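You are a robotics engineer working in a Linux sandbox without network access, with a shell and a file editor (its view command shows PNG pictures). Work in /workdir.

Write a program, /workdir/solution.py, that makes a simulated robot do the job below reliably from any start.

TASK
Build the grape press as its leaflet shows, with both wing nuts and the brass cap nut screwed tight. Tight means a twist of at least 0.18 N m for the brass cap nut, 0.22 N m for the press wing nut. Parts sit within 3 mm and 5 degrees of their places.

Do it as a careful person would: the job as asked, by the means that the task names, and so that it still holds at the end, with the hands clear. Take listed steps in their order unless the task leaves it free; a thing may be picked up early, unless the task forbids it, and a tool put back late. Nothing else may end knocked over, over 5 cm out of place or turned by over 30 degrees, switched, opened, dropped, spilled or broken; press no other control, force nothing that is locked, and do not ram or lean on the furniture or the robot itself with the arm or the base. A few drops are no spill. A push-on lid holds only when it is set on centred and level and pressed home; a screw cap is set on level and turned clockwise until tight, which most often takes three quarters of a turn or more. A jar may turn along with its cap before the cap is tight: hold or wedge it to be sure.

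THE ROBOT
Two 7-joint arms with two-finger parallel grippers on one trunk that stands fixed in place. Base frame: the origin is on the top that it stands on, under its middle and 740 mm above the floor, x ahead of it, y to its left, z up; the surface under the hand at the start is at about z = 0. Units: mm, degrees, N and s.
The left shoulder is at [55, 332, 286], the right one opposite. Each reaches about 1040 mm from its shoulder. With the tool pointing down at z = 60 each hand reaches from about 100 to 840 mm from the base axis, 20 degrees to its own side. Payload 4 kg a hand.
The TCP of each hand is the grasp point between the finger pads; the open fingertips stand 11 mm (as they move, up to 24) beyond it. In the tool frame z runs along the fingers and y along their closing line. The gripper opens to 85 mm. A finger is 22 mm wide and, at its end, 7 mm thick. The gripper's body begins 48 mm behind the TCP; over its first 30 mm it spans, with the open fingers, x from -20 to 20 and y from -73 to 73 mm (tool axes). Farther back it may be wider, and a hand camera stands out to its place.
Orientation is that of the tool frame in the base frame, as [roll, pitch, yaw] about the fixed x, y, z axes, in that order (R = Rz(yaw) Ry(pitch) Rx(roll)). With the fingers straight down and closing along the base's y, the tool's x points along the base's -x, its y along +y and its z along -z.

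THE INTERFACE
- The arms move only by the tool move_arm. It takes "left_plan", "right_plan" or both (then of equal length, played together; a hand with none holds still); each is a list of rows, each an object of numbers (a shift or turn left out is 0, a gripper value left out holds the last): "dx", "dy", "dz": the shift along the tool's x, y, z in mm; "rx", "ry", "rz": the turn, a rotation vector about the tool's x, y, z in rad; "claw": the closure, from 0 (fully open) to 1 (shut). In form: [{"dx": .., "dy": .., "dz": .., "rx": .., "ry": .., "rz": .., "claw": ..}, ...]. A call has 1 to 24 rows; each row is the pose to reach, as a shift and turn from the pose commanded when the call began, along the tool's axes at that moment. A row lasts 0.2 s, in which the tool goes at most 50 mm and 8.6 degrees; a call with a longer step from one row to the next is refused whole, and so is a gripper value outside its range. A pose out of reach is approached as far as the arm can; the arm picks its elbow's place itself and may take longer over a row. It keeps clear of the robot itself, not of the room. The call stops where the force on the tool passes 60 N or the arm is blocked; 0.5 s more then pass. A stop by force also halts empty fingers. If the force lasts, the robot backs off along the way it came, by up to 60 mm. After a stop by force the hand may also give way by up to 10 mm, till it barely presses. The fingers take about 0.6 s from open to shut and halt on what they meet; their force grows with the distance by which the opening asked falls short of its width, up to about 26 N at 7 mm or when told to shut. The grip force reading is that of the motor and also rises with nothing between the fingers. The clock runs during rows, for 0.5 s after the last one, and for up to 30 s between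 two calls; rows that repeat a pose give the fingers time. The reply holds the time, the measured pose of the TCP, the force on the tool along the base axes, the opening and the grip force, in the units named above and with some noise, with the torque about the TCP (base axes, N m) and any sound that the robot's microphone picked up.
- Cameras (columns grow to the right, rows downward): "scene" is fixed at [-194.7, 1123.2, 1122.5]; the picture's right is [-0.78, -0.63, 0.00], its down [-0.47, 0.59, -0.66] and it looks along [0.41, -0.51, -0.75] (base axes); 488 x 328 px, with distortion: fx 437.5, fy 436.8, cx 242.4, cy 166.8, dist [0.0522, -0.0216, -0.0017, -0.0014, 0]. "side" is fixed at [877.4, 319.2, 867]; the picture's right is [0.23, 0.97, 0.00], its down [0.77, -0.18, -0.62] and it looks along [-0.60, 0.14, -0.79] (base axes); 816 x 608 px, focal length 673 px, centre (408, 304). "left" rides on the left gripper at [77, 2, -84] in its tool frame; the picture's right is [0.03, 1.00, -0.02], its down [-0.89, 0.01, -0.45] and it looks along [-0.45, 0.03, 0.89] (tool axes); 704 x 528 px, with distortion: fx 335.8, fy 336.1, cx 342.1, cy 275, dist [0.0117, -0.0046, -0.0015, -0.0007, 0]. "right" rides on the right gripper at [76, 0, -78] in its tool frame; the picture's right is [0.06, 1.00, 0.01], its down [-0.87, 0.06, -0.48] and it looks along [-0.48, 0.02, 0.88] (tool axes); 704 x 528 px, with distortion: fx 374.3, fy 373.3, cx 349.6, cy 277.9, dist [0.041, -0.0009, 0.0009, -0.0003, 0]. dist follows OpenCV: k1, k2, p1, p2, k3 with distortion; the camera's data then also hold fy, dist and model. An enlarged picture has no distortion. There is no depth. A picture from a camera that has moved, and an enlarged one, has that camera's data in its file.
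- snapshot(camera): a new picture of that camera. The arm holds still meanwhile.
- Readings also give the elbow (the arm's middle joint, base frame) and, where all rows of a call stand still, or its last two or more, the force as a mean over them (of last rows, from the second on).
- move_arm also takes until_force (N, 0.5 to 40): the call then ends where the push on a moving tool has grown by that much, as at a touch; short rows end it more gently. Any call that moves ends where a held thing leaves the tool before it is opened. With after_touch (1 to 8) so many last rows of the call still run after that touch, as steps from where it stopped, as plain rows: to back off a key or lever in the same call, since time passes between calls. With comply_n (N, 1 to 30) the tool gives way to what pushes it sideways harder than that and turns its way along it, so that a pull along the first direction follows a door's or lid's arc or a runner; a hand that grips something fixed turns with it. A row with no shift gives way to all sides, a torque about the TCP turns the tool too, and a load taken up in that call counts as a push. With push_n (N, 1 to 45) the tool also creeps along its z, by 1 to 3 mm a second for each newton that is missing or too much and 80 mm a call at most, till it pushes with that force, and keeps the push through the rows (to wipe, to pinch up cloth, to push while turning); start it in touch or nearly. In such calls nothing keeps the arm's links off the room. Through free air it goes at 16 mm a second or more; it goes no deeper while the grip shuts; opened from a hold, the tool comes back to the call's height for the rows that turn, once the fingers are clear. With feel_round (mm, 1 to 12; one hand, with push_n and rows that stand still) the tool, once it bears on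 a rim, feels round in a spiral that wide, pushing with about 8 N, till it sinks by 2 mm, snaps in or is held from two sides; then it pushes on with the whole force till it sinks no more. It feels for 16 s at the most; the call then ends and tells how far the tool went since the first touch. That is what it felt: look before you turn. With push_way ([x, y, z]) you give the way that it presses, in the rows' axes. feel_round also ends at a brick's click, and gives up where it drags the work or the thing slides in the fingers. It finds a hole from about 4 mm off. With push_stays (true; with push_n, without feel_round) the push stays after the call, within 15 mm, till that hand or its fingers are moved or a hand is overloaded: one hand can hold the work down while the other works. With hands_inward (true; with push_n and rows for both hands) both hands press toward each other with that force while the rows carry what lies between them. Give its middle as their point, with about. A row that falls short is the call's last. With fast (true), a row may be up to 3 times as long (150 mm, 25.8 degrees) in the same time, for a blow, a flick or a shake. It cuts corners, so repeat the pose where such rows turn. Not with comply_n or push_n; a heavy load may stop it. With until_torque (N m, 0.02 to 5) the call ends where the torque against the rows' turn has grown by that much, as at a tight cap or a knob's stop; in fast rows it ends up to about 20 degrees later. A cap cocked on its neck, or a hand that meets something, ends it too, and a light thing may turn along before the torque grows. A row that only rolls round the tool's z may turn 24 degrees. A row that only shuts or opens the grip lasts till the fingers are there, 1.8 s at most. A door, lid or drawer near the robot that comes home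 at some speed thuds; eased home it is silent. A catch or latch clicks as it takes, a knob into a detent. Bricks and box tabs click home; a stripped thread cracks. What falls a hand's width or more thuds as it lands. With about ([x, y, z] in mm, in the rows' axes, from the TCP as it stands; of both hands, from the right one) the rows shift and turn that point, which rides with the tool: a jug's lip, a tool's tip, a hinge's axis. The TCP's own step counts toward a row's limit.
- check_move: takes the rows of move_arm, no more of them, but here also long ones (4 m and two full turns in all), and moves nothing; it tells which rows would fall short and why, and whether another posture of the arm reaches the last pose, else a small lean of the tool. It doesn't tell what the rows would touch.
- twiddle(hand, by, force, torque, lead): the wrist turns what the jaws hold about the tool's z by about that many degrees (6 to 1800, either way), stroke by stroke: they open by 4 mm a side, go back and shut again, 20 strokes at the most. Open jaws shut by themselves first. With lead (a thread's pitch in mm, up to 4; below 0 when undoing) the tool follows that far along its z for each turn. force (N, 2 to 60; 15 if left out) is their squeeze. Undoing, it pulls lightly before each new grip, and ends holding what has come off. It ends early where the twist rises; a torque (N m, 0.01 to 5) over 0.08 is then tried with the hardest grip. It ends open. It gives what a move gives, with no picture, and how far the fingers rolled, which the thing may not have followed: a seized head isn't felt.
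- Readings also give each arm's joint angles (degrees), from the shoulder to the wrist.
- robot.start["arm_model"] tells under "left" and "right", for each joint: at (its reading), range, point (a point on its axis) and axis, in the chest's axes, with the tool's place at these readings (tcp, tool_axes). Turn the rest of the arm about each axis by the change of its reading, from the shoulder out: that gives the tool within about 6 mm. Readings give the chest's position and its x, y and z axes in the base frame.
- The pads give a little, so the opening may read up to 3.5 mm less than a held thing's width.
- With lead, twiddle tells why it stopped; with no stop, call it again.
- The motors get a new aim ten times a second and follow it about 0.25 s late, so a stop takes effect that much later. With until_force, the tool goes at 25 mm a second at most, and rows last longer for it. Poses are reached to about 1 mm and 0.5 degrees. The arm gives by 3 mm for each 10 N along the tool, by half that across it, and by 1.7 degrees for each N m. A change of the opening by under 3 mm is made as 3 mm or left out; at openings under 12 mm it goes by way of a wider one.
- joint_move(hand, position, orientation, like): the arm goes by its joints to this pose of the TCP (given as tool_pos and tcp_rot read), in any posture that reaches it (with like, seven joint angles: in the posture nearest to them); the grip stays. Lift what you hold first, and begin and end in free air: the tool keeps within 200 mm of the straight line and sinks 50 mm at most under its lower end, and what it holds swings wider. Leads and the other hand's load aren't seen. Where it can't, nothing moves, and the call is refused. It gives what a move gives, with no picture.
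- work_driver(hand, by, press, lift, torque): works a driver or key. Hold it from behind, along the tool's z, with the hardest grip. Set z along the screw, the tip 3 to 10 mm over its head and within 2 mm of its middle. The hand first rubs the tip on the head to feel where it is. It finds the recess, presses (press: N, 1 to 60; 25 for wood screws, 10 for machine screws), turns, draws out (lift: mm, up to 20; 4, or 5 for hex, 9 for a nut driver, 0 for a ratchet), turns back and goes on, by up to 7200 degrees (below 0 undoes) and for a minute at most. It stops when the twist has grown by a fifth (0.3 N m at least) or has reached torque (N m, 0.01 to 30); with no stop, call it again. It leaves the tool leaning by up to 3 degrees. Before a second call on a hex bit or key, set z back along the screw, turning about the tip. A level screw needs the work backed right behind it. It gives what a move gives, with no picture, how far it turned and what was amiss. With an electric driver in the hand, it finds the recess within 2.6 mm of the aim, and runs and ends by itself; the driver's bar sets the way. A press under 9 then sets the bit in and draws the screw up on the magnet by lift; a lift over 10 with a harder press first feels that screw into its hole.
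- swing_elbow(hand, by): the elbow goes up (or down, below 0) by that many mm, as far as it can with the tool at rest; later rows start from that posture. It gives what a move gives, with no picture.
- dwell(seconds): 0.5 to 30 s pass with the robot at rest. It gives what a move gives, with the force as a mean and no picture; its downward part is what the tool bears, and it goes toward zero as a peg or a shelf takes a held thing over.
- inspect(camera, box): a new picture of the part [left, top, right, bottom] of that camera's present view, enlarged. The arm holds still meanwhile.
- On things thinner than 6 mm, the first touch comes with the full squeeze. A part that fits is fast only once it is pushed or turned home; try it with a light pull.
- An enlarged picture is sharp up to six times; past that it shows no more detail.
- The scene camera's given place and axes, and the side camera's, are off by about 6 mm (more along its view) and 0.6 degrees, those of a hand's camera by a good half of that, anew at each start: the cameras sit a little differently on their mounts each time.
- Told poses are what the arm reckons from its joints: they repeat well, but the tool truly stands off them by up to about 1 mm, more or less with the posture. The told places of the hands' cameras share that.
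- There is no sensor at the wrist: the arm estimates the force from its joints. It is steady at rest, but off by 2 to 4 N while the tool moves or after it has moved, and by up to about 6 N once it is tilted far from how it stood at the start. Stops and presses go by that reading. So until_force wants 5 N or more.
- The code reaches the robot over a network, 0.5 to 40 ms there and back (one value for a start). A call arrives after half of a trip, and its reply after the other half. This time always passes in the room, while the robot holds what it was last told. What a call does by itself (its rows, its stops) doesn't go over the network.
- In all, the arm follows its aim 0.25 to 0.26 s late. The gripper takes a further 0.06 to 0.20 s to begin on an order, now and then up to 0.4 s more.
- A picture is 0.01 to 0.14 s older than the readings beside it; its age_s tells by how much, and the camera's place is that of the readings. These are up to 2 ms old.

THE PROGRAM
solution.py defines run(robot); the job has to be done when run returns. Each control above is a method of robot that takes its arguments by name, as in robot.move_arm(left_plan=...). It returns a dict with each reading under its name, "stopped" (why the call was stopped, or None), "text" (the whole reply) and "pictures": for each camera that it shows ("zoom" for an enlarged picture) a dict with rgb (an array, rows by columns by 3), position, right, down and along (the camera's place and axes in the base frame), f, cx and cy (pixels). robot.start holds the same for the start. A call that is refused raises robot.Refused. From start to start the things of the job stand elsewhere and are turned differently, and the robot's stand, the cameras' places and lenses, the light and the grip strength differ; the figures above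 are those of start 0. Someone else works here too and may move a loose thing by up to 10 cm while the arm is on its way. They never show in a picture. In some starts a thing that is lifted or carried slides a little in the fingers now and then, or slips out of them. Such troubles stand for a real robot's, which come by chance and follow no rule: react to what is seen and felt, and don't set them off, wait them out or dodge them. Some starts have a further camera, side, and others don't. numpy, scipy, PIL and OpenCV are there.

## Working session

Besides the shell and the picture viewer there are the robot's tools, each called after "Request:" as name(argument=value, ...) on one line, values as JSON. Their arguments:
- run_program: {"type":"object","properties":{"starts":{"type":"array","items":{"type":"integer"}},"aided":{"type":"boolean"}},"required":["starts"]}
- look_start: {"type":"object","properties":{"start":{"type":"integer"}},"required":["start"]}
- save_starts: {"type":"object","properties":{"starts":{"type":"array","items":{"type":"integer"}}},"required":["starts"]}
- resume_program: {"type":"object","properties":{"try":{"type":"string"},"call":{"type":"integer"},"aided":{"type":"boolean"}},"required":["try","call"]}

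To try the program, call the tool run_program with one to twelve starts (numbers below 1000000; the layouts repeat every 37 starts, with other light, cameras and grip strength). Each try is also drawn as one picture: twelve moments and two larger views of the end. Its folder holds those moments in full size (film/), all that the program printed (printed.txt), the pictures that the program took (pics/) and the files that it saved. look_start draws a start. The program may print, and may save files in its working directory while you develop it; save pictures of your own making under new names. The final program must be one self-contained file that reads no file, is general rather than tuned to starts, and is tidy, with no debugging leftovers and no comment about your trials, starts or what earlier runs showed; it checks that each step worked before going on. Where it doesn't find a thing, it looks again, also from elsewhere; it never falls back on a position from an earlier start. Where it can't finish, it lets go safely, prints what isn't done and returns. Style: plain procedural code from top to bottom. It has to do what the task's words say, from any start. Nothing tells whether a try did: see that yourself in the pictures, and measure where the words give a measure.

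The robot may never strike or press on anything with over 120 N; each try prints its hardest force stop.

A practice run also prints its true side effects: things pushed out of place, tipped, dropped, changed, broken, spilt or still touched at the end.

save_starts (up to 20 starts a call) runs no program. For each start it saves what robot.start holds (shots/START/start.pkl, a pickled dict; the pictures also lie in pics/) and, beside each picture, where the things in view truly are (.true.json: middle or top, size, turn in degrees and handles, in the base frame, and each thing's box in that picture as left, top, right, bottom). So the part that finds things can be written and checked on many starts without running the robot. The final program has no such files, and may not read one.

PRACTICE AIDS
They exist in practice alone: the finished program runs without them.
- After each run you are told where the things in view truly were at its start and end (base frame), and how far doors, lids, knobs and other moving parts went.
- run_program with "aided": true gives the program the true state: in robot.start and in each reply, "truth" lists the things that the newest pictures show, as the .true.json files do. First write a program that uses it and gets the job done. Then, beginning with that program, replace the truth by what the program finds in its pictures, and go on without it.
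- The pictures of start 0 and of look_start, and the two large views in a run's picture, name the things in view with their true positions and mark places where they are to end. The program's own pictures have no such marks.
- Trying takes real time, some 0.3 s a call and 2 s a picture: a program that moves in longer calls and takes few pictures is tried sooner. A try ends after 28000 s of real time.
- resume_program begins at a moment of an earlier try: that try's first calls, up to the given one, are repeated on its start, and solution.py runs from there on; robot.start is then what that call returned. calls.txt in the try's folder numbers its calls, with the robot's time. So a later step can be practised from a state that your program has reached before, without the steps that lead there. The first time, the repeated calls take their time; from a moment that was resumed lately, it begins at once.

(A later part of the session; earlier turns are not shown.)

```bash
cd /workdir && cat src/d_arms.py src/e_vision.py
```

```text
# ---------------------------------------------------------------- the arms

SIDE = {"left": 1, "right": -1}
SHOULDER = {hand: np.array([60, 330 * side, 285.7]) for hand, side in SIDE.items()}
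UPPER_ARM, FOREARM, WRIST_TO_TCP = 420.8, 314.4, 309.5
DOWN = turn(x=180)
TRAVEL_HEIGHT = 360
MAST_BEARING = -97
WRIST_SOLIDS = [box(-40, 40, -40, 40, -350, -100), box(38, 103, -20, 20, -125, -76), box(-62, -34, -25, 25, -124, -84),
                box(0, 79, -47, 47, -170, -138)]
COLUMNS = shape([lathe(*[(57, z) for z in range(0, 750, 15)], x=60, y=330 * side) for side in SIDE.values()]
                + [lathe(*[(60, z) for z in range(0, 101, 20)])]
                + [lathe((28, z), (28, z + 15), x=10 - z / 4) for z in range(100, 700, 30)], 12)


def fingertip(width):
    """How far the fingertips stand beyond the TCP at an opening."""
    return np.sqrt(57 ** 2 - (width / 2 - 6) ** 2) - 33


@functools.cache
def fingers(width):
    """The shape of the palm and the fingers in the tool frame."""
    y, tip = width / 2, fingertip(width)
    solids = [box(-20, 20, -45, 45, -102, -48)]
    for side in (turn(), turn(z=180)):
        solids += [box(-11, 11, y, y + 7.5, tip - 38, tip, side), box(-8, 8, y + 7, y + 14.5, tip - 40, tip - 6, side),
                   loft((-14, 14, y + 1, y + 17, tip - 38), (-14, 14, y, y + 32, tip - 47), (-20, 20, y, 74, -62),
                        (-20, 20, y, 70, -98), pose=side)]
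    return shape(solids, 20)


def opening(job, hand):
    return job.reading[hand + "_grip_width"]


def tool_pose(job, hand):
    pose = shift(*job.reading[hand + "_tool_pos"])
    pose[:3, :3] = Rotation.from_euler("xyz", job.reading[hand + "_tcp_rot"], degrees=True).as_matrix()
    return pose


def posture(hand, pose):
    """The elbow's bend, the forearm's roll, the wrist's bend and the hand's roll at a tool pose."""
    x, y, z = apply(pose, (0, 0, -WRIST_TO_TCP)) - SHOULDER[hand]
    elbow = np.arccos(np.clip((x * x + y * y + z * z - UPPER_ARM ** 2 - FOREARM ** 2) / (2 * UPPER_ARM * FOREARM), -1, 1))
    slope = np.arctan2(np.hypot(x, y), z) + np.arctan2(UPPER_ARM * np.sin(elbow), FOREARM + UPPER_ARM * np.cos(elbow))
    axes = turn(y=-np.degrees(slope)) @ turn(z=-np.degrees(np.arctan2(y, x))) @ pose
    return np.degrees([elbow, np.arctan2(axes[1, 2], axes[0, 2]), np.arccos(axes[2, 2]), np.arctan2(-axes[2, 1], axes[2, 0])])


def leeway(hand, pose):
    """The angle that is left to the nearest joint limit; it is negative out of reach."""
    elbow, forearm, wrist, roll = posture(hand, pose)
    return min(elbow - 14, 142 - elbow, 100 - abs(forearm), wrist - 14, 114 - wrist, 158 - abs(roll))


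def to_polar(hand, pose, roll=None):
    """A tool pose as bearing and distance from the shoulder, height, two leans and twist."""
    x, y = pose[:2, 3] - SHOULDER[hand][:2]
    bearing = np.degrees(np.arctan2(y, x))
    axes = turn(z=-bearing) @ pose
    lean = swing((0, 0, -1), axes[:3, 2])
    roll = posture(hand, pose)[3] if roll is None else roll
    return np.array([bearing, np.hypot(x, y), pose[2, 3], *lean[:2], wrap(yaw_of(turn(*-lean) @ axes) + roll) - roll])


def from_polar(hand, polar):
    bearing, distance, height, lean_x, lean_y, twist = polar
    return shift(*SHOULDER[hand][:2]) @ turn(z=bearing) @ shift(distance, 0, height) @ turn(lean_x, lean_y) @ turn(z=twist) @ DOWN


def raised(hand, polar, height):
    """The polar pose lifted to a height: upright at the top, within reach and clear of the robot."""
    if polar[2] > height - 5:
        return polar
    share = np.clip((height - 150) / (TRAVEL_HEIGHT - 150), 0, 1)
    x, y = from_polar(hand, polar)[:2, 3] - SHOULDER[hand][:2]
    if y * SIDE[hand] < -150:
        x += share * max(0, 175 - x)
    distance = np.hypot(x, y)
    polar = np.array([np.degrees(np.arctan2(y, x)), distance + share * max(0, 200 - distance), height,
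                      *polar[3:5] * (1 - share), np.clip(polar[5], -155 - 25 * (1 - share), 155 + 25 * (1 - share))])
    while polar[1] > 400 and (np.array([-1, 0, 1, 0]) * posture(hand, from_polar(hand, polar)) > [-16, 0, 113, 0]).any():
        polar[1] -= 5
    return polar


def route(job, hand, goal):
    """The legs of the way to the goal, each a list of tool poses: up if need be, across, and down if need be."""
    start = to_polar(hand, tool_pose(job, hand), job.reading[hand + "_joint angles"][6] * SIDE[hand])
    end = to_polar(hand, goal)
    heights = np.linspace(150, TRAVEL_HEIGHT, 5)
    up, down = ([polar] + [raised(hand, polar, height) for height in heights] for polar in (start, end))
    middle = (up[-1] + down[-1]) / 2
    sweep = abs(up[-1][0] - down[-1][0])
    bulge = max(middle[1] * np.cos(np.radians(sweep / 2)), min(7 * sweep, 330)) - middle[1]
    across = [up[-1] + (down[-1] - up[-1]) * t + np.array([0, 4 * t * (1 - t) * bulge, 0, 0, 0, 0]) for t in np.linspace(0, 1, 13)]
    for polar in across[1:-1]:
        polar[1] = min(polar[1], 200 + 17 * max(0, polar[0] * SIDE[hand] - MAST_BEARING))
    return [paced([from_polar(hand, polar) for a, b in zip(leg, leg[1:]) for polar in np.linspace(a, b, int(norm(a - b)) + 2)])
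            for leg in (up, across, down[::-1]) if norm(leg[0] - leg[-1]) > 0]


def line(start, goal):
    step = inv(start) @ goal
    return [nudged(start, np.r_[step[:3, 3], turn_of(step)] * t) for t in np.linspace(0, 1, 200)]


def paced(path, stride=40):
    """A finely spaced path thinned out to one pose for each row."""
    steps = [inv(a) @ b for a, b in zip(path, path[1:])]
    done = np.cumsum([0] + [max(norm(step[:3, 3]) / stride, norm(turn_of(step)) / 6.5) + 1e-6 for step in steps])
    marks = np.linspace(0, done[-1], int(done[-1]) + 2)[1:]
    return [path[round(index)] for index in np.interp(marks, done, range(len(path)))]


def rows_from(origin, poses):
    steps = [inv(origin) @ pose for pose in poses]
    return [dict(zip(("dx", "dy", "dz", "rx", "ry", "rz"), np.r_[step[:3, 3], np.radians(turn_of(step))].round(5).tolist()))
            for step in steps]


def send(job, hand, rows, **options):
    """Plays the rows and tells whether they ran to their end."""
    job.reading = job.robot.move_arm(**{hand + "_plan": rows}, **options)
    return not job.reading["stopped"]


def follow(job, hand, poses, **options):
    """Goes through the poses, one for each row, and tells whether nothing stopped the tool or kept it from the last."""
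    if not is_near(tool_pose(job, hand), poses[0], 49, 8.5):
        poses = paced(line(tool_pose(job, hand), poses[0])) + poses[1:]
    origins = [tool_pose(job, hand), *poses]
    if not all(send(job, hand, rows_from(origins[first], poses[first:first + 24]), **options) for first in range(0, len(poses), 24)):
        return False
    return "out of reach" not in job.reading["text"] or is_near(tool_pose(job, hand), poses[-1], 2, 1.5)


def straighten(job, hand):
    """Brings the elbow back over the line from the shoulder to the wrist, once it has drifted far from there."""
    if abs(job.reading[hand + "_joint angles"][2]) < 65:
        return
    x, y, _ = apply(tool_pose(job, hand), (0, 0, -WRIST_TO_TCP)) - SHOULDER[hand]
    elbow, _, wrist, roll = posture(hand, tool_pose(job, hand)).tolist()
    with contextlib.suppress(job.robot.Refused):
        job.reading = job.robot.joint_move(
            hand=hand, position=job.reading[hand + "_tool_pos"], orientation=job.reading[hand + "_tcp_rot"],
            like=[-SIDE[hand] * float(np.degrees(np.arctan2(y, x))), 20, 0, elbow, 0, wrist, SIDE[hand] * roll])


def travel(job, hand, goal):
    """Goes up, across and down to the goal, and tells whether the tool got there."""
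    for _ in range(2):
        for leg in route(job, hand, goal):
            if tool_pose(job, hand)[2, 3] > TRAVEL_HEIGHT - 40:
                straighten(job, hand)
            if not follow(job, hand, leg):
                break
        else:
            return True
        if job.reading["stopped"]:
            break
    return False


def move(job, hand, goal, stride=40, **options):
    return follow(job, hand, paced(line(tool_pose(job, hand), goal), stride), **options)


def set_opening(job, hand, width):
    send(job, hand, [{"claw": float(np.clip(1 - width / 85, 0, 1))}])


def park(job, hand):
    rest = from_polar(hand, (72 * SIDE[hand], 350, 400, 0, 0, 0))
    if norm((tool_pose(job, hand) - rest)[:3, 3]) > 30:
        travel(job, hand, rest)


def visit(job, hand, goal):
    """Takes one hand to the goal, with the other one out of its way."""
    park(job, "left" if hand == "right" else "right")
    job.hand = hand
    return travel(job, hand, goal)


# ---------------------------------------------------------------- pictures

def camera_pose(shot):
    pose = shift(*shot["position"])
    pose[:3, :3] = Rotation.from_matrix(np.transpose([shot["right"], shot["down"], shot["along"]])).as_matrix()
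    return pose


def project(picture, points):
    local = apply(inv(picture.pose), points)
    return picture.centre + picture.focal * local[..., :2] / np.maximum(local[..., 2:], 1)


def inside(picture, pixels, margin):
    return ((pixels > margin) & (pixels < np.array(picture.image.shape[1::-1]) - 1 - margin)).all(-1)


def plan_view(picture, image, corner, cell, counts):
    """An image of the picture's size laid onto the level plane through corner, and where it covers it."""
    lens = np.array([[picture.focal, 0, picture.centre[0]], [0, picture.focal, picture.centre[1]], [0, 0, 1]])
    mapping = lens @ (inv(picture.pose) @ shift(*corner))[:3, [0, 1, 3]] @ np.diag([cell, cell, 1])
    flags = cv2.INTER_LINEAR | cv2.WARP_INVERSE_MAP
    covered = cv2.warpPerspective(np.ones(image.shape[:2], np.uint8), mapping, counts, flags=flags)
    return (cv2.warpPerspective(image, mapping, counts, flags=flags, borderMode=cv2.BORDER_REPLICATE),
            cv2.erode(covered, np.ones((3, 3))))


def edge_field(image):
    """For each pixel, the squared colour gradient as a complex number with twice the gradient's angle."""
    gradient = cv2.Sobel(image, -1, 1, 0, scale=1 / 8) + 1j * cv2.Sobel(image, -1, 0, 1, scale=1 / 8)
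    return np.einsum("ijk,ijk->ij", gradient, gradient)


def sized(job, pose):
    return pose @ np.diag([job.size, job.size, job.size, 1])


def scan(job, picture, name, guess, reach, yaws, cell, count):
    """The poses at the height of the guess, and within reach of it, where the picture has most of a part's edges."""
    form = SHAPES[name]
    rest = sized(job, shift(*-guess[:3, 3]) @ guess)
    points, ways = apply(rest, form.points), form.ways @ guess[:3, :3].T
    eyes = [apply(turn(z=angle), (170, 0, 500)) for angle in range(10, 360, 60)]
    weights = sum(~hidden_by([(form, rest)], points, eye) for eye in eyes) * (abs(ways[:, 2]) < 0.35)
    radius = norm(points[:, :2], axis=1).max() + 2 * cell
    side = fft.next_fast_len(int(2 * (reach + radius) / cell) + 1)
    corner = guess[:3, 3] - (side // 2 * cell, side // 2 * cell, 0)
    image = cv2.GaussianBlur(picture.image, (0, 0), 0.5 * cell * picture.focal / norm((picture.pose - guess)[:3, 3]))
    levels, left = [], weights.copy()
    while len(levels) < 4 and left.sum() > 0.1 * weights.sum():
        near = abs(points[:, 2] - np.unique(points[:, 2].round())[:, None]) < 1.5 * cell
        chosen = near[np.argmax(near @ left)] & (left > 0)
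        view, covered = plan_view(picture, image, corner + (0, 0, points[chosen, 2].mean()), cell, (side, side))
        field = edge_field(view)
        strength = abs(field)
        field *= covered / (strength + cv2.blur(strength, (7, 7)) + 1e-4)
        levels.append((chosen, fft.fft2(field)))
        left[chosen] = 0
    best, best_yaw = np.zeros((2, side, side), np.float32)
    for yaw in yaws:
        spin = np.exp(1j * np.radians(yaw))
        total = 0
        for chosen, spectrum in levels:
            places = points[chosen] @ (1, 1j, 0) * spin / cell
            template = np.zeros((side, side), np.complex64)
            np.add.at(template, (places.imag.round().astype(int), places.real.round().astype(int)),
                      -weights[chosen] * (ways[chosen] @ (1, 1j, 0) * spin) ** 2)
            total = total + spectrum * fft.fft2(template).conj()
        match = fft.ifft2(total).real
        best_yaw[match > best] = yaw
        best = np.maximum(best, match)
    rows, columns = np.nonzero((best == cv2.dilate(best, np.ones((7, 7)))) & (best > 0))
    peaks = [(row, column) for row, column in zip(rows, columns) if max(abs(row - side // 2), abs(column - side // 2)) * cell <= reach]
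    return [shift(*corner + (column * cell, row * cell, 0)) @ turn(z=best_yaw[row, column]) @ shift(*-guess[:3, 3]) @ guess
            for row, column in sorted(peaks, key=lambda peak: -best[peak])[:count]]


def edges_across(picture, pixels, normals, reach):
    """The places and the weights of the picture's edges along each normal."""
    steps = np.arange(-reach - 1, reach + 2)
    spots = pixels[:, None] + steps[:, None] * normals[:, None]
    tangents = normals[:, None, ::-1] * (-1, 1)
    samples = sum(cv2.remap(picture.edges, np.float32(spots + along * tangents), None, cv2.INTER_LINEAR) for along in (-2, 0, 2)) / 3
    doubled = (normals @ (1, 1j))[:, None] ** 2
    across = np.maximum(samples[..., 0] * doubled.real + samples[..., 1] * doubled.imag, 0)
    before, here, after = np.sqrt([across[:, :-2], across[:, 1:-1], across[:, 2:]])
    peak = (here > before) & (here >= after)
    return (steps[1:-1] + peak * 0.5 * (before - after) / np.minimum(before - 2 * here + after, -1e-9),
            peak * (across / (samples[..., 2] + picture.grain))[:, 1:-1] ** 2)


def fit(job, picture, name, guess, spread, slack, screens=()):
    """Fits a part's edges to the picture's: its pose, how well its edges match and what share of them is in view.

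    spread: how far the pose may be from the guess along and about its axes; slack: how far the edges may be;
    screens: the bodies that may hide it."""
    form, eye = SHAPES[name], picture.pose[:3, 3]
    stiffness = np.diag(1 / np.square(np.maximum(spread, 1e-3)))
    pixels_per_mm = picture.focal / norm(eye - guess[:3, 3])
    finest = max(1.0, 0.25 * pixels_per_mm)
    pose, moved = guess, np.zeros(6)
    for stage, blur in enumerate([*np.geomspace(max(slack * pixels_per_mm, finest), finest, 6), finest]):
        placing = sized(job, pose)
        if stage in (0, 4):
            points, ways = outline(form, apply(inv(placing), eye))
            places = apply(placing, points)
            shown = ~hidden_by([(form, placing)], places, eye)
            seen = shown & inside(picture, project(picture, places), 4)
            seen[seen] = ~hidden_by([picture.fingers, *screens], places[seen], eye)
            points, ways = points[seen], ways[seen]
            if len(points) < 12:
                return Record(pose=guess, score=0.0, share=0.0)
        pixels = project(picture, apply(placing, points))
        tangents = (project(picture, apply(placing, points + ways / 10)) - pixels) * 10
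        lengths = norm(tangents, axis=1) + 1e-12
        normals = tangents[:, ::-1] * (-1, 1) / lengths[:, None]
        worth = np.minimum(lengths / pixels_per_mm, 1)
        offsets, weights = edges_across(picture, pixels, normals, int(3 * blur) + 1)
        slopes = np.transpose([((project(picture, apply(sized(job, nudged(pose, step)), points)) - pixels) * normals).sum(1)
                               for step in np.eye(6) / 100]) * 100
        step = np.zeros(6)
        for _ in range(5):
            pull = weights * np.exp(-0.5 * ((offsets - (slopes @ step)[:, None]) / blur) ** 2)
            trust = 0.3 * worth / (pull.sum(1) + 0.3) / blur ** 2
            step = np.linalg.solve(slopes.T @ (slopes * (trust * pull.sum(1))[:, None]) + stiffness,
                                   slopes.T @ (trust * (pull * offsets).sum(1)) - stiffness @ moved)
        pose, moved = nudged(pose, step), moved + step
    facing = worth * (0.05 + (np.array([(np.cos(a), np.sin(a)) for a in np.arange(8) * np.pi / 8]) @ normals.T) ** 4)
    return Record(pose=pose, score=(facing @ pull.max(1) / facing.sum(1)).min(), share=seen.sum() / shown.sum())


def best_of(sightings):
    return max(sightings, key=lambda sighting: sighting.score)


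def fit_round(job, picture, name, guess, spread, screens=()):
    """The best of the fits that begin all round a guess, as a single one may settle on the wrong edges."""
    steps = [side * step for step in np.diag(spread) for side in (-1, 1) if step.max() >= 1]
    return best_of([fit(job, picture, name, guess, spread, slack, screens) for slack in (0.8, 2)]
                   + [fit(job, picture, name, nudged(guess, step), spread, 1, screens) for step in steps])


def locate(job, picture, name, guess, reach, turning, spread, count=3, screens=()):
    """Sightings of a part that is shifted and turned from the guess by up to so much, the best first."""
    part = PARTS[name]
    cell = part.cell if reach > 40 else part.cell / 2
    pitch = np.degrees(2.5 * cell / part.radius)
    steps = int(min(turning, part.period / 2) / pitch + 0.5)
    poses = scan(job, picture, name, guess, reach, np.arange(-steps, steps + 1) * pitch, cell, count)
    sightings = [fit(job, picture, name, pose, spread, cell, screens) for pose in poses or [guess]]
    sightings.sort(key=lambda sighting: -sighting.score)
    if part.lookalike and turning > part.lookalike and sightings[0].score > part.sure / 2:
        turned = [fit(job, picture, name, sightings[0].pose @ turn(z=yaw), spread, cell, screens)
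                  for yaw in range(0, part.period, part.lookalike)]
        sightings[0] = best_of(turned)
    return sightings


def take_picture(job, hand, frame):
    shot = job.robot.inspect(camera=hand, box=[int(edge) for edge in frame])["pictures"]["zoom"]
    image = cv2.GaussianBlur(np.log(np.float32(shot["rgb"]) + 20), (0, 0), 0.8)
    field = edge_field(image)
    tool = camera_pose(shot) @ inv(job.cameras[hand].told)
    return Record(tool=tool, pose=tool @ job.cameras[hand].mount, focal=shot["f"], centre=np.array([shot["cx"], shot["cy"]]),
                  image=image, edges=np.dstack([field.real, field.imag, abs(field)]), grain=4 * np.median(abs(field)) + 2e-5,
                  fingers=(fingers(round(opening(job, hand))), tool))


def seen_at(job, hand, tool, points):
    """Where points show in a hand camera's whole view, as shares of its width and height."""
    camera = job.cameras[hand]
    return project(Record(pose=tool @ camera.mount, focal=camera.focal, centre=camera.centre), points) / camera.frame


def look(job, hand, point, radius):
    """An enlarged picture of what lies within a radius of a point."""
    camera, tool = job.cameras[hand], tool_pose(job, hand)
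    depth = apply(inv(tool @ camera.mount), point)[2]
    half = np.clip(camera.focal * radius / max(depth, 1) / camera.frame[1], 1 / 12, 1 / 2)
    middle = np.clip(seen_at(job, hand, tool, point), half, 1 - half)
    return take_picture(job, hand, np.r_[(middle - half) * camera.frame, (middle + half) * camera.frame])
```

```bash
cd /workdir && cat src/f_survey.py src/g_plan.py
```

```text
# ---------------------------------------------------------------- finding things

class Stuck(Exception):
    """The job can't go on."""


LOOSE_PARTS = {"full rack": 1, "crossbar": 1, "hoop": 1, "strainer": 1, "handle": 1, "wing nut": 2, "washer": 2, "cap nut": 1}
ON_TABLE = (5, 5, 0.7, 0.1, 0.1, 10)
IN_RACK = (3, 3, 0.7, 1.5, 1.5, 8)
MAP_CELL, MAP_SIDE = 3, 400


def placed_on(job, pose, seat):
    """The pose of a seat that is given at nominal size in the frame of another pose."""
    return sized(job, pose) @ seat @ inv(sized(job, np.eye(4)))


def bodies(job, but=()):
    return [(SHAPES[thing.name], sized(job, thing.pose)) for thing in job.things if not any(thing is other for other in but)]


def apart(a, b):
    return norm(a[:2, 3] - b[:2, 3])


def off_robot(hand, tool):
    """Whether a pose high over the table keeps the hand and the wrist well away from the robot's columns."""
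    return all(norm(point[:2] - SHOULDER[hand][:2]) > 190 and (point[0] > 200 or point[1] * SIDE[hand] > 450 and point[0] > -100)
               for point in apply(tool, [(0, 0, 0), (0, 0, -WRIST_TO_TCP)]))


def spots_round(centre, radius, spacing):
    steps = np.arange(-radius, radius + 1, spacing)
    return np.array([centre + (x, y, 0) for x in steps for y in steps if np.hypot(x, y) <= radius and centre[0] + x > -110])


def sweep(job, centre, radius):
    """Yields pictures, from places not used before, that together show the table round a point."""
    spots = spots_round(centre, radius, radius / 10)
    views = []
    for view in itertools.product(SIDE, range(-75, 111, 15), (300, 420, 540), range(-150, 151, 60)):
        hand, bearing, distance, twist = view
        tool = from_polar(hand, (bearing * SIDE[hand], distance, 400, 0, 0, twist))
        if off_robot(hand, tool) and view not in job.views_used[-30:]:
            views.append((view, tool, (abs(seen_at(job, hand, tool, spots) - (0.5, 0.31)) < (0.42, 0.23)).all(1)))
    wanted = 2 - norm(spots - centre, axis=1) / radius
    while True:
        view, tool, shown = max(views, key=lambda entry: wanted @ entry[2] * (1 if entry[0][0] == job.hand else 0.6))
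        if wanted @ shown < 4:
            return
        wanted[shown] = 0
        job.views_used.append(view)
        visit(job, view[0], tool)
        width, height = job.cameras[view[0]].frame
        for left in (0, 0.375 * width):
            yield take_picture(job, view[0], (left, 0, left + 0.625 * width, 0.625 * height))


def aim_of(picture, height):
    """The pose on a level plane that the middle of a picture shows."""
    ray = picture.pose[:3, :3] @ (*(np.array(picture.image.shape[1::-1]) / 2 - picture.centre) / picture.focal, 1)
    return shift(*picture.pose[:3, 3] + ray * (height - picture.pose[2, 3]) / ray[2])


def views_of(job, hands, point, count):
    """Hands and tool poses that show a point: the steepest view first, then each as unlike the others as can be."""
    options = []
    leans = [np.eye(4)] + [turn(22 * np.cos(a), 22 * np.sin(a)) for a in np.arange(8) * np.pi / 4]
    for hand, lean, yaw, aside in itertools.product(hands, leans, range(0, 360, 40), (-0.45, 0, 0.45)):
        mount = job.cameras[hand].mount
        for depth in range(330, 750, 50):
            tool = shift(*point) @ lean @ turn(z=yaw) @ DOWN @ shift(*-apply(mount, depth * np.array([aside, -0.3, 1])))
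            if tool[2, 3] > TRAVEL_HEIGHT and leeway(hand, tool) > 3 and off_robot(hand, tool):
                eye = (tool @ mount)[:3, 3] - point
                options.append(Record(view=(hand, tool), effort=norm(eye[:2]) + depth + 600 + 150 * (hand != job.hand),
                                      traits=np.r_[tool[:2, 0], 3 * tool[:2, 2], eye[:2] / 250, 2 * aside]))
                break
    chosen = sorted(options, key=lambda option: option.effort)[:1]
    while 0 < len(chosen) < min(count, len(options)):
        chosen.append(max(options, key=lambda option: min(norm(option.traits - other.traits) for other in chosen) / option.effort))
    return [option.view for option in chosen]


def find_base(job):
    """Finds the press's base roughly, starting where the scene camera points."""
    scene = camera_pose(job.robot.start["pictures"]["scene"])
    centre = scene[:3, 3] - scene[:3, 2] * scene[2, 3] / scene[2, 2]
    centre[:2] = np.clip(centre[:2], (200, -500), (450, 500))
    for picture in itertools.chain.from_iterable(sweep(job, centre, radius) for radius in (300, 400, 800)):
        for job.size in (0.95, 1.03):
            best = locate(job, picture, "base", aim_of(picture, 0), 330, 180, (20, 20, 25, 0.4, 0.4, 5), 2)[0]
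            if best.score > PARTS["base"].sure and best.share > 0.6:
                eye = picture.pose[:3, 3]
                stretch = eye[2] / (eye[2] - best.pose[2, 3])
                job.size *= stretch
                job.base.pose = shift(*eye + (best.pose[:3, 3] - eye) * stretch) @ turn(z=yaw_of(best.pose))
                return
    raise Stuck("the base was not found")


def adjust(job, sightings):
    """Finds the base's pose, the kit's size and the cameras' mounts that best explain the sightings; tells the misfit."""
    def unpack(values):
        mounts = {hand: nudged(job.cameras[hand].told, step) for hand, step in zip(SIDE, values[5:].reshape(2, 6))}
        return job.base.pose @ shift(*values[:3]) @ turn(z=values[3]), 1 + values[4] / 100, mounts

    def misfits(values):
        base, stretch, mounts = unpack(values)
        errors = [inv(tool) @ base @ inv(shift(*seen[:3, 3] * (stretch - 1)) @ seen) @ inv(mounts[hand]) for hand, tool, seen in sightings]
        return np.concatenate([np.r_[error[:3, 3] / 0.5, turn_of(error) / 0.07] for error in errors]
                              + [values[5:] / np.tile(np.repeat((6, 0.5), 3), 2)])

    solution = least_squares(misfits, np.zeros(17), loss="soft_l1")
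    job.base.pose, stretch, mounts = unpack(solution.x)
    job.size *= stretch
    for hand in SIDE:
        job.cameras[hand].mount = mounts[hand]
    return np.median(abs(solution.fun))


def calibrate(job):
    """Looks at the base from many sides to learn its pose, the kit's size and how the hand cameras truly sit."""
    middle = apply(job.base.pose, (0, 0, 75))
    pictures = []
    for hand in sorted(SIDE, key=lambda hand: hand != job.hand):
        for _, tool in sorted(views_of(job, [hand], middle, 7), key=lambda view: posture(*view)[3]):
            visit(job, hand, tool)
            pictures.append((hand, look(job, hand, middle, 150)))
    for heights in ((-15, 0, 15), (0,)):
        sightings = []
        for hand, picture in pictures:
            picture.pose = picture.tool @ job.cameras[hand].mount
            best = best_of(locate(job, picture, "base", shift(z=z) @ job.base.pose, 41, 3, (15, 15, 15, 1, 1, 3), 2)[0] for z in heights)
            if best.score > PARTS["base"].sure:
                sightings.append((hand, picture.tool, inv(picture.pose) @ best.pose))
        if len(sightings) < 5:
            return False
        misfit = adjust(job, sightings)
    return misfit < 2


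def add_to_map(job, layers, picture):
    """Adds up, seen from above: the number of views, the rise from table to paper colour, and the sharp edges."""
    corner, counts = job.base.pose[:3, 3] - np.array([1, 1, 0]) * MAP_SIDE * MAP_CELL / 2, (MAP_SIDE, MAP_SIDE)
    pale, covered = plan_view(picture, cv2.medianBlur(picture.image @ np.float32([-1, 0, 2]), 5), corner, MAP_CELL, counts)
    pale = cv2.morphologyEx(pale, cv2.MORPH_CLOSE, np.ones((5, 5)))
    rise = cv2.Sobel(pale, -1, 1, 0) + 1j * cv2.Sobel(pale, -1, 0, 1)
    sharp = abs(edge_field(cv2.morphologyEx(picture.image, cv2.MORPH_CLOSE, np.ones((9, 9))))) > 0.005
    sharp = plan_view(picture, cv2.dilate(np.uint8(sharp), np.ones((15, 15))), corner + (0, 0, 20), MAP_CELL, counts)[0]
    layers += covered * np.array([covered, rise / (abs(rise) + 2), sharp])


def read_map(job, layers):
    """Finds the leaflet by its lower edge, which faces the base, and the patches where other things lie."""
    views, half = layers[0].real, MAP_SIDE // 2
    across, along = np.meshgrid(*[(np.arange(MAP_SIDE) - half) * MAP_CELL] * 2)
    edges = []
    for yaw in range(0, 360, 2):
        rise = (layers[1] * np.exp(-1j * np.radians(yaw))).real / (views + 0.5)
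        rise = cv2.warpAffine(rise, cv2.getRotationMatrix2D((half, half), yaw, 1), rise.shape)
        rise = cv2.blur(rise, (3, 400 // MAP_CELL)) * (across > 130) * (np.hypot(across, along) < 450)
        edges.append((rise.max(), yaw, across.flat[rise.argmax()], along.flat[rise.argmax()]))
    _, yaw, x, y = max(edges)
    job.leaflet = shift(*job.base.pose[:3, 3]) @ turn(z=yaw) @ shift(x, y)
    busy = cv2.morphologyEx(np.uint8(layers[2].real > 0.55 * views), cv2.MORPH_CLOSE, np.ones((5, 5)))
    busy = cv2.morphologyEx(busy, cv2.MORPH_OPEN, cv2.getStructuringElement(cv2.MORPH_ELLIPSE, (21, 21)))[::3, ::3] > 0
    job.clutter = job.base.pose[:3, 3] + np.dstack([across, along, 0 * along])[::3, ::3][busy]


def is_on(job, thing, pose, margin):
    """Whether a pose lies within a margin of a thing's footprint."""
    return (SHAPES[thing.name].footprint @ (*apply(inv(sized(job, thing.pose)), pose[:3, 3])[:2], 1)).max() < margin


def is_taken(job, pose, things):
    """Whether a sighting falls on the leaflet, the robot or one of these things."""
    x, y, _ = apply(inv(job.leaflet), pose[:3, 3])
    return (0 < x < 400 and abs(y) < 190 or norm(COLUMNS.points[:, :2] - pose[:2, 3], axis=1).min() < 5
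            or any(is_on(job, thing, pose, 8) for thing in things))


def sightings_in(job, picture, name):
    part = PARTS[name]
    found = locate(job, picture, name, aim_of(picture, job.base.pose[2, 3]), 330, 180, ON_TABLE, 6 if part.radius < 65 else 2)
    return [sighting for sighting in found if sighting.score > part.sure and sighting.share > (0.95 if part.radius < 65 else 0.6)]


def survey(job):
    """Finds all the loose parts, and what else stands round the base."""
    layers = np.zeros((3, MAP_SIDE, MAP_SIDE), complex)
    sightings = {name: [] for name in LOOSE_PARTS}
    for radius in (480, 480, 560, 700):
        for picture in sweep(job, job.base.pose[:3, 3], radius):
            add_to_map(job, layers, picture)
            for name in LOOSE_PARTS:
                sightings[name] += sightings_in(job, picture, name)
        read_map(job, layers)
        job.things, missing = [job.base], []
        for name, count in LOOSE_PARTS.items():
            for sighting in sorted(sightings[name], key=lambda sighting: -sighting.score * sighting.share ** 0.3):
                if count and not is_taken(job, sighting.pose, job.things) and apart(sighting.pose, job.base.pose) < radius + 60:
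                    job.things.append(Record(name=name, pose=sighting.pose, seat=None))
                    count -= 1
            missing += [name] * count
        if not missing:
            break
    else:
        raise Stuck("not found: " + ", ".join(missing))
    for thing in job.things:
        if PARTS[thing.name].radius > 40:
            job.clutter = job.clutter[norm(job.clutter - thing.pose[:3, 3], axis=1) > PARTS[thing.name].radius + 25]


def find_staves(job):
    """Finds the rack and each stave on it. Wood on wood shows poorly, so several views have to agree."""
    rack = next(thing for thing in job.things if thing.name == "full rack")
    rack.name, best_score, pictures, guesses = "rack", 0, [], []
    for hand, tool in views_of(job, SIDE, apply(rack.pose, (0, 0, 70)), 6):
        visit(job, hand, tool)
        picture = look(job, hand, apply(rack.pose, (0, 0, 70)), 135)
        pictures.append(picture)
        best = locate(job, picture, "full rack", rack.pose, 100, 180, ON_TABLE)[0]
        if best.score > best_score:
            rack.pose, best_score = best.pose, best.score
        screens = bodies(job)
        found = [fit(job, picture, "stave", placed_on(job, rack.pose, seat), IN_RACK, 1.5, screens) for seat in RACK_SEATS]
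        found += locate(job, picture, "stave", placed_on(job, rack.pose, shift(z=10)), 125, 12, IN_RACK, 25, screens)
        guesses += [sighting.pose for sighting in found if sighting.score > 0.2 and is_on(job, rack, sighting.pose, 3)]
        if len(pictures) < 3:
            continue
        scores = [np.mean([fit(job, view, "stave", guess, (0.7, 0.7, 0.5, 0.3, 0.3, 2), 1, screens).score for view in pictures])
                  for guess in guesses]
        staves = []
        for index in np.argsort(scores)[::-1]:
            if scores[index] > PARTS["stave"].sure and not any(is_on(job, stave, guesses[index], 6) for stave in staves):
                staves.append(Record(name="stave", pose=guesses[index], seat=None))
        if len(staves) >= 10:
            job.things += staves[:10]
            return
    raise Stuck("not all staves were found")


# ---------------------------------------------------------------- choosing grips

HOVER = 85
UNFIT = 1000


@functools.cache
def cloud(name):
    """Points all over a part, for keeping clear of it."""
    points = np.vstack([outline(SHAPES[name], np.array(eye))[0] for eye in ((1e4, 0, 0), (0, 1e4, 0))])
    return points[np.unique((points / 4).round(), axis=0, return_index=True)[1]]


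def obstacles(job, but=None):
    leaflet = [(0.55 * z - 5, y, z) for z in range(0, 310, 12) for y in range(-228, 229, 12)]
    return np.vstack([COLUMNS.points, apply(job.leaflet, leaflet)]
                     + [apply(sized(job, thing.pose), cloud(thing.name)) for thing in job.things if thing is not but])


def clearance(tool, width, points):
    """The distance from the gripper to the nearest of the points that stand higher than its fingertips."""
    lowest = apply(tool, [(x, 0, fingertip(width)) for x in (-11, 11)])[:, 2].min()
    local = apply(inv(tool), points[points[:, 2] > lowest])
    local = local[(abs(local[:, :2]) < (125, 95)).all(1)]
    return min((local @ solid.planes[:, :3].T + solid.planes[:, 3]).max(1).min(initial=20) for solid in fingers(width).solids + WRIST_SOLIDS)


def is_hemmed_in(hand, tool, width):
    """Whether the arm would meet the other arm or the mast at a tool pose, or the gripper would on its way up."""
    shoulder, other = SHOULDER[hand][:2], SHOULDER[hand][:2] * (1, -1)
    arm = np.linspace(shoulder, apply(tool, (0, 0, -WRIST_TO_TCP))[:2], 30)
    if norm(arm - other, axis=1).min() < 115 or norm(arm - (-110, 0), axis=1).min() < 110:
        return True
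    points = COLUMNS.points[(norm(COLUMNS.points[:, :2] - tool[:2, 3], axis=1) < 250)
                            & ((norm(COLUMNS.points[:, :2] - shoulder, axis=1) > 100) | (COLUMNS.points[:, 2] < 400))]
    polar = to_polar(hand, tool)
    return len(points) > 0 and any(clearance(from_polar(hand, raised(hand, polar, height)), width, points) < 0
                                   for height in np.linspace(150, TRAVEL_HEIGHT, 4))


def awkwardness(job, hand, tool, width, points, rise):
    """The cost of working at a tool pose, from which the hand must be able to back off and to rise."""
    lean = lean_of(tool @ DOWN)
    if lean > 52:
        return UNFIT
    poses = [tool, tool @ shift(z=-HOVER), shift(z=rise) @ tool]
    slack = min(leeway(hand, pose) for pose in poses)
    if slack < 0:
        return UNFIT
    gap = min(clearance(pose, width, points) for pose in poses + [tool @ shift(z=-HOVER / 2)])
    if gap < 1 or is_hemmed_in(hand, poses[1], width):
        return UNFIT
    clutter = np.vstack([job.clutter + (0, 0, z) for z in (20, 45)])
    failures = sum(other == hand and norm((pose - tool)[:3] / (0.4, 0.4, 0.2, 30)) < 1.5 for other, pose in job.failed)
    return ((lean / 15) ** 2 + (max(0, 15 - slack) / 10) ** 2 + 20 / gap - 1 + (20 - clearance(tool, width, clutter)) / 15
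            + 8 * failures)


def grasps(job, name):
    """All the ways to hold a part: the tool's pose in the part's frame, and the width between the fingers."""
    for place in PARTS[name].grips:
        width = place.width * job.size
        for yaw, tilt in itertools.product(place.yaws, (0, -10, 10, -20, 20, -32, 32, -45, 45)):
            inset = min(place.room * job.size / (np.cos(np.radians(tilt)) + abs(np.sin(np.radians(tilt)))), 13)
            corner = max(0, 11 - inset) * np.clip(tilt / 25, -1, 1)
            tool = shift(*place.centre * job.size) @ turn(z=yaw) @ turn(y=tilt) @ DOWN @ shift(-corner, 0, inset - fingertip(width))
            yield Record(tool=tool, tilt=tilt, width=width, open=round(width + 14))


def best_plan(job, part, source, goal, screwed=False):
    """The least awkward hand and grasp that take a part from one pose to another. A screwed part needs room to turn."""
    points = obstacles(job, but=part)
    costs = {}

    def cost_at(hand, tool, width, rise):
        key = hand, width, (tool.round(2) + 0).tobytes()
        if key not in costs:
            costs[key] = awkwardness(job, hand, tool, width, points[norm(points[:, :2] - tool[:2, 3], axis=1) < 130 + points[:, 2]], rise)
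        return costs[key]

    goals = [goal @ turn(z=yaw) for yaw in ((0, 180) if PARTS[part.name].period and not screwed else ANY_YAW)]
    best = Record(cost=UNFIT, part=part)
    for grasp, hand in itertools.product(sorted(grasps(job, part.name), key=lambda grasp: abs(grasp.tilt)), SIDE):
        if screwed and (grasp.tilt or grasp.width > 35) or (grasp.tilt / 15) ** 2 > best.cost:
            continue
        taking = cost_at(hand, source @ grasp.tool, grasp.open, 40) + 0.3 * (hand != job.hand)
        for end in goals:
            if taking < best.cost:
                cost = taking + max(cost_at(hand, end @ turn(z=-angle) @ grasp.tool, grasp.open, HOVER)
                                    for angle in range(0, 201 if screwed else 1, 40))
                if cost < best.cost:
                    best = Record(cost=cost, part=part, hand=hand, grasp=grasp, goal=end, seat=None)
    return best


def free_places(job, part, goal):
    """Places to set a part down between the hand that is nearest to it and the hand that is nearest to its goal."""
    if part.name == "stave":
        rack = next(thing for thing in job.things if thing.name == "rack")
        seats = [placed_on(job, rack.pose, seat) for seat in RACK_SEATS]
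        return [seat for seat in seats if all(apart(seat, thing.pose) > 30 for thing in job.things if thing.name == "stave")]
    points = np.vstack([obstacles(job, but=part), job.clutter])
    among = ConvexHull([thing.pose[:2, 3] for thing in job.things] + [job.leaflet[:2, 3]] + [SHOULDER[hand][:2] for hand in SIDE]).equations
    shoulders = [min(SHOULDER.values(), key=lambda shoulder: norm(shoulder[:2] - pose[:2, 3])) for pose in (part.pose, goal)]

    def cost(spot):
        room = norm(points[:, :2] - spot[:2], axis=1).min() - PARTS[part.name].radius
        stretch = max(abs(norm(shoulder[:2] - spot[:2]) - 480) for shoulder in shoulders)
        return UNFIT if room < 15 or (among @ (*spot[:2], 1)).max() > 0 else (stretch / 130) ** 4 + 60 / room

    spots = sorted(spots_round(job.base.pose[:3, 3], 500, 25), key=cost)[:4]
    yaws = range(0, 180, 45) if PARTS[part.name].period else [0]
    return [shift(*spot) @ turn(z=yaw) for spot in spots if cost(spot) < UNFIT for yaw in yaws]



def plan_for(job, name, seat):
    """How to bring a loose part to a seat, or to a better place on its way there if that is too awkward."""
    goal, screwed = placed_on(job, job.base.pose, seat), "nut" in name
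    loose = [thing for thing in job.things if thing.name == name and thing.seat is None]
    plans = []
    for part in sorted(loose, key=lambda part: min([apart(part.pose, other.pose) for other in loose if other is not part] + [35])):
        plans.append(best_plan(job, part, part.pose, goal, screwed))
        if plans[-1].cost < 7:
            break
    best = min(plans, key=lambda plan: plan.cost)
    best.seat, least = seat, best.cost
    for part in sorted(loose, key=lambda part: part is not best.part):
        for place in free_places(job, part, goal) if least > 16 else []:
            onward = best_plan(job, part, place, goal, screwed).cost + 8
            if onward < least:
                relay = best_plan(job, part, part.pose, place)
                if relay.cost + onward < least:
                    best, least = relay, relay.cost + onward
    if least >= UNFIT:
        raise Stuck(f"the {name} is out of reach")
    return best
```

```bash
cd /workdir && cat src/h_run.py
```

```text
# ---------------------------------------------------------------- keeping track of the parts

ON_SEAT = (2, 2, 0.7, 1.5, 1.5, 3)


def middle_of(job, name, pose):
    return apply(sized(job, pose), SHAPES[name].points.mean(0))


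def close_look(job, hand, name, pose):
    return look(job, hand, middle_of(job, name, pose), max(60 if name == "stave" else 45, PARTS[name].radius + 20))


def sight(job, hand, part, spread=None):
    """A close look at a part; tells whether it was seen near its known pose, and corrects that."""
    facts, screens = PARTS[part.name], bodies(job, but=[part])
    picture = close_look(job, hand, part.name, part.pose)
    spread = np.array(spread or (IN_RACK if part.name == "stave" else ON_TABLE)) * (1, 1, 1, 1, 1, facts.period > 0)
    found = locate(job, picture, part.name, part.pose, 6 if part.name == "stave" else 12, 90 if facts.lookalike else 12, spread, 2, screens)
    best = best_of([fit_round(job, picture, part.name, part.pose, np.minimum(spread, (2, 2, 2, 2, 2, 8)), screens)] + found)
    if best.score < facts.sure or best.share < 0.4:
        return False
    part.pose = best.pose @ turn(z=180 * (abs(yaw_of(inv(part.pose) @ best.pose)) > 90))
    return True


def sight_held(job, plan):
    """Measures how the part sits in the fingers; it may have slid along the pads and swung between them."""
    name, hand, screens = plan.part.name, plan.hand, bodies(job, but=[plan.part])
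    picture = close_look(job, hand, name, tool_pose(job, hand) @ plan.held)
    firm = 2 if name == "hoop" else 0.5
    twist = 8 if name == "wing nut" else 2 * (PARTS[name].period > 0)
    spread = (2, 2, 1, *((firm, 3) if abs(plan.grasp.tool[1, 1]) > 0.7 else (3, firm)), twist)
    best = fit_round(job, picture, name, picture.tool @ plan.held, spread, screens)
    if best.score < PARTS[name].sure + 0.2:
        pinch = shift(z=fingertip(plan.grasp.width) - 6)
        slides = [pinch @ shift(x, 0, z) @ turn(y=angle) @ inv(pinch) @ plan.held
                  for x, z, angle in itertools.product((-5, 0, 5), (0, 5, 10), range(-16, 17, 8))]
        for held in slides + [plan.held @ turn(z=twist * steps) for steps in (-3, -2, 2, 3)]:
            slid = fit(job, picture, name, picture.tool @ held, spread, 2, screens)
            if slid.score > best.score + 0.03:
                best = slid
    if best.score > 0.6 * PARTS[name].sure:
        plan.held = inv(picture.tool) @ best.pose
    return best.score > 0.6 * PARTS[name].sure


def move_base(job, pose):
    """Notes the base's pose, and with it the poses of the parts that sit on it."""
    for thing in job.things:
        if thing.seat is not None:
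            thing.pose = placed_on(job, pose, thing.seat)


def sight_base(job, plan):
    """Measures the base's pose from where the hand is now."""
    picture = look(job, plan.hand, apply(job.base.pose, (0, 0, 60)), 140)
    screens = bodies(job, but=[job.base, plan.part]) + [(SHAPES[plan.part.name], sized(job, picture.tool @ plan.held))]
    best = fit(job, picture, "base", job.base.pose, (1, 1, 0.3, 0.02, 0.02, 0.3), 2, screens)
    if best.score > PARTS["base"].sure and best.share > 0.15:
        move_base(job, best.pose)
    return best.score > PARTS["base"].sure


def find_again(job, part):
    """Looks for a part that is not where it was, in ever wider circles."""
    others = [thing for thing in job.things if thing is not part]
    for radius in (130, 300, 600):
        for picture in sweep(job, np.r_[part.pose[:2, 3], job.base.pose[2, 3]], radius):
            for sighting in sightings_in(job, picture, part.name):
                if not is_taken(job, sighting.pose, others):
                    part.pose = sighting.pose
                    return
    raise Stuck(f"the {part.name} is lost")


# ---------------------------------------------------------------- handling parts

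def holds(job, plan):
    return max(plan.grasp.width - 4, 2) < opening(job, plan.hand) < plan.grasp.width + 3


def take(job, plan):
    """Picks the part up, if it still lies where it was planned for."""
    hand, part = plan.hand, plan.part
    plan.source = part.pose
    if visit(job, hand, part.pose @ plan.grasp.tool @ shift(z=-HOVER)):
        set_opening(job, hand, 85)
        if not sight(job, hand, part):
            find_again(job, part)
            return False
        if not is_near(plan.source, part.pose, 6, 8):
            return False
        tool = part.pose @ plan.grasp.tool
        set_opening(job, hand, plan.grasp.open)
        if move(job, hand, tool @ shift(z=-35)) and move(job, hand, tool, 5, until_force=12):
            plan.source, plan.held = part.pose, inv(tool_pose(job, hand)) @ part.pose
            if sight_held(job, plan) and is_near(tool_pose(job, hand) @ plan.held, part.pose, 5, 10):
                set_opening(job, hand, 0)
                if holds(job, plan):
                    move(job, hand, shift(z=40) @ tool_pose(job, hand), 12)
                    return holds(job, plan)
                set_opening(job, hand, plan.grasp.open)
        move(job, hand, tool @ shift(z=-HOVER))
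    job.failed.append((hand, part.pose @ plan.grasp.tool))
    return False


def lower(job, plan, goal, lead):
    """Lowers the held part till it bears on something, eases off, and tells how far it stays above the goal.

    The hoop is twisted to and fro on its way, or it would jam on the staves."""
    hand, tool = plan.hand, goal @ inv(plan.held)
    if not move(job, hand, shift(z=lead + 5) @ tool, 15):
        return UNFIT
    twisted = plan.part.name == "hoop" and plan.seat is not None
    heights = np.linspace(lead + 5, -1.5, 97 if twisted else int(lead / 3) + 4)
    path = [shift(z=z) @ goal @ turn(z=3 * twisted * np.sin(np.pi * row / 3)) @ inv(plan.held) for row, z in enumerate(heights)]
    if follow(job, hand, path[1:], until_force=12):
        here = tool_pose(job, hand)
        follow(job, hand, [shift(z=here[2, 3] - path[-1][2, 3]) @ here])
    return tool_pose(job, hand)[2, 3] - tool[2, 3]


def insert(job, plan):
    """Carries the held part to the press and tells whether it went down onto its seat, or a nut onto its thread."""
    hand, name = plan.hand, plan.part.name
    lead, on_base = PARTS[name].lead * job.size, inv(job.base.pose) @ plan.goal
    for go, aside in zip((travel, move, move, move, move), ((0, 0), (0, 1.5), (0, -1.5), (1.5, 0), (-1.5, 0))):
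        arrived = go(job, hand, shift(z=HOVER) @ job.base.pose @ on_base @ inv(plan.held))
        if not (arrived and holds(job, plan) and sight_held(job, plan)):
            break
        sight_base(job, plan)
        plan.goal = job.base.pose @ on_base
        if lower(job, plan, plan.goal @ shift(*aside), lead) < 3 + lead * ("nut" in name):
            return holds(job, plan)
    return False


def set_down(job, plan, place):
    """Carries the held part to a place on the table or in the rack, and lowers it there."""
    plan.seat, plan.goal = None, place
    if travel(job, plan.hand, shift(z=45) @ place @ inv(plan.held)) and holds(job, plan):
        sight_held(job, plan)
        lower(job, plan, place, 22 if plan.part.name == "stave" else 5)


def let_go(job, plan):
    """Opens the fingers and backs off. The part is taken to be where it was held, or on the table below if it fell."""
    hand, part = plan.hand, plan.part
    part.pose = tool_pose(job, hand) @ plan.held
    if is_near(part.pose, plan.goal, 30, 360):
        part.pose = plan.goal @ turn(z=yaw_of(inv(plan.goal) @ part.pose))
    else:
        part.pose = shift(*part.pose[:2, 3], job.base.pose[2, 3]) @ turn(z=yaw_of(part.pose))
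    set_opening(job, hand, max(plan.grasp.open, opening(job, hand)))
    if tool_pose(job, hand)[2, 3] < TRAVEL_HEIGHT - HOVER:
        move(job, hand, tool_pose(job, hand) @ shift(z=-HOVER), 25)


def screw_wing_nut(job, plan):
    """Turns the held wing nut down by half turns. It is tight when the torque rises with its wings against the pads."""
    hand, held = plan.hand, plan.held
    held = turn(z=-wrap(yaw_of(held), 180)) @ shift(*-held[:3, 3]) @ held
    held[:3, 3] = plan.held[:3, 3]
    first, begin, stops = tool_pose(job, hand) @ held, 0, 0
    nut = first
    for _ in range(26):
        angles = np.linspace(0, min(180, 225 - begin), 25)[1:]
        rows = [{"rz": float(np.radians(angle)), "dz": float(STUD_PITCH * angle / 360)} for angle in angles]
        pushing = {"push_n": 6} if nut[2, 3] > first[2, 3] - 1 else {}
        ran = send(job, hand, rows, about=held[:3, 3].tolist(), until_torque=0.6, **pushing)
        set_opening(job, hand, 62)
        picture = look(job, hand, nut[:3, 3], 45)
        unslipped = picture.tool @ held
        best = best_of(fit(job, picture, "wing nut", unslipped @ turn(z=lag), (2, 2, 2, 1, 1, 8), 1.5) for lag in range(-24, 57, 8))
        if best.score < PARTS["wing nut"].sure:
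            return False
        nut, plan.held = best.pose, inv(picture.tool) @ best.pose
        stops = stops + 1 if not ran and yaw_of(inv(unslipped) @ nut) > 24 else 0
        if stops == 2:
            return True
        start = shift(*first[:2, 3], nut[2, 3]) @ turn(z=yaw_of(first))
        now, begin = wrap(yaw_of(inv(unslipped) @ start) - 105) + 105, wrap(yaw_of(inv(nut) @ start) - 75, 180) + 75
        way_back = [start @ turn(z=-angle) @ inv(held) for angle in np.linspace(now, begin, 12)]
        follow(job, hand, way_back, fast=True)
        follow(job, hand, way_back[-1:])
        set_opening(job, hand, 0)
    return False


def screw_cap_nut(job, plan):
    """Turns the held cap nut down and tells whether the torque rose."""
    for _ in range(6):
        job.reading = job.robot.twiddle(hand=plan.hand, by=1080, force=20, torque=0.35, lead=SPINDLE_PITCH)
        if "torque asked" in (job.reading["stopped"] or ""):
            return True
    return False


def mount(job, name, seat):
    """Puts a part on its seat, and tries again till it is seen to sit there."""
    for _ in range(10):
        plan = plan_for(job, name, seat)
        if not take(job, plan):
            continue
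        part = plan.part
        if plan.seat is None:
            set_down(job, plan, plan.goal)
        elif not insert(job, plan) and holds(job, plan):
            job.failed.append((plan.hand, plan.goal @ plan.grasp.tool))
            set_down(job, plan, plan.source)
        screw = {"wing nut": screw_wing_nut, "cap nut": screw_cap_nut}.get(name)
        tight = not screw or plan.seat is not None and holds(job, plan) and screw(job, plan)
        let_go(job, plan)
        if not sight(job, plan.hand, part, None if plan.seat is None else ON_SEAT):
            find_again(job, part)
        elif plan.seat is not None and tight:
            middle = shift(*SHAPES[name].points.mean(0))
            if is_near(part.pose @ middle, plan.goal @ turn(z=yaw_of(inv(plan.goal) @ part.pose) * bool(screw)) @ middle, 3, 5):
                part.seat = inv(sized(job, job.base.pose)) @ sized(job, plan.goal @ turn(z=yaw_of(inv(plan.goal) @ part.pose)))
                return
            if screw:
                raise Stuck(f"the {name} is tight but not on its seat")
    raise Stuck(f"the {name} could not be fitted")


# ---------------------------------------------------------------- the job

def new_job(robot):
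    job = Record(robot=robot, reading=robot.start, cameras={}, size=1.0, things=[], views_used=[], failed=[],
                 base=Record(name="base", pose=None, seat=np.eye(4)))
    for hand in SIDE:
        shot = robot.start["pictures"][hand]
        told = inv(tool_pose(job, hand)) @ camera_pose(shot)
        job.cameras[hand] = Record(told=told, mount=told, focal=shot["f"], centre=np.array([shot["cx"], shot["cy"]]),
                                   frame=np.array(shot["rgb"].shape[1::-1]))
    job.hand = min(SIDE, key=lambda hand: tool_pose(job, hand)[1, 3] * SIDE[hand])
    return job


def steps(job):
    """The parts and their seats in the leaflet's order. The slots that are hardest to get at are filled first."""
    def stretch(seat):
        return abs(min(apart(placed_on(job, job.base.pose, seat), shift(*shoulder)) for shoulder in SHOULDER.values()) - 480)

    slots = [turn(z=36 * slot) @ shift(SLOT_RADIUS, 0, FLOOR) @ turn(z=90) for slot in range(10)]
    return ([("strainer", shift(z=FLOOR))]
            + [("stave", slot) for slot in slots[::5] + sorted(slots[1:5] + slots[6:], key=stretch, reverse=True)]
            + [("hoop", shift(z=117)), ("crossbar", shift(z=116))]
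            + [("washer", shift(side * POST, 0, 176)) for side in (1, -1)]
            + [("wing nut", shift(side * POST, 0, 184)) for side in (1, -1)]
            + [("handle", shift(z=194)), ("cap nut", shift(z=208))])


def run(robot):
    job = new_job(robot)
    try:
        for _ in range(3):
            find_base(job)
            if calibrate(job):
                break
        else:
            raise Stuck("the base could not be measured")
        survey(job)
        find_staves(job)
        for name, seat in steps(job):
            mount(job, name, seat)
    except Stuck as reason:
        print("Not done:", reason)
    for hand in sorted(SIDE, key=lambda hand: hand != job.hand):
        park(job, hand)
```

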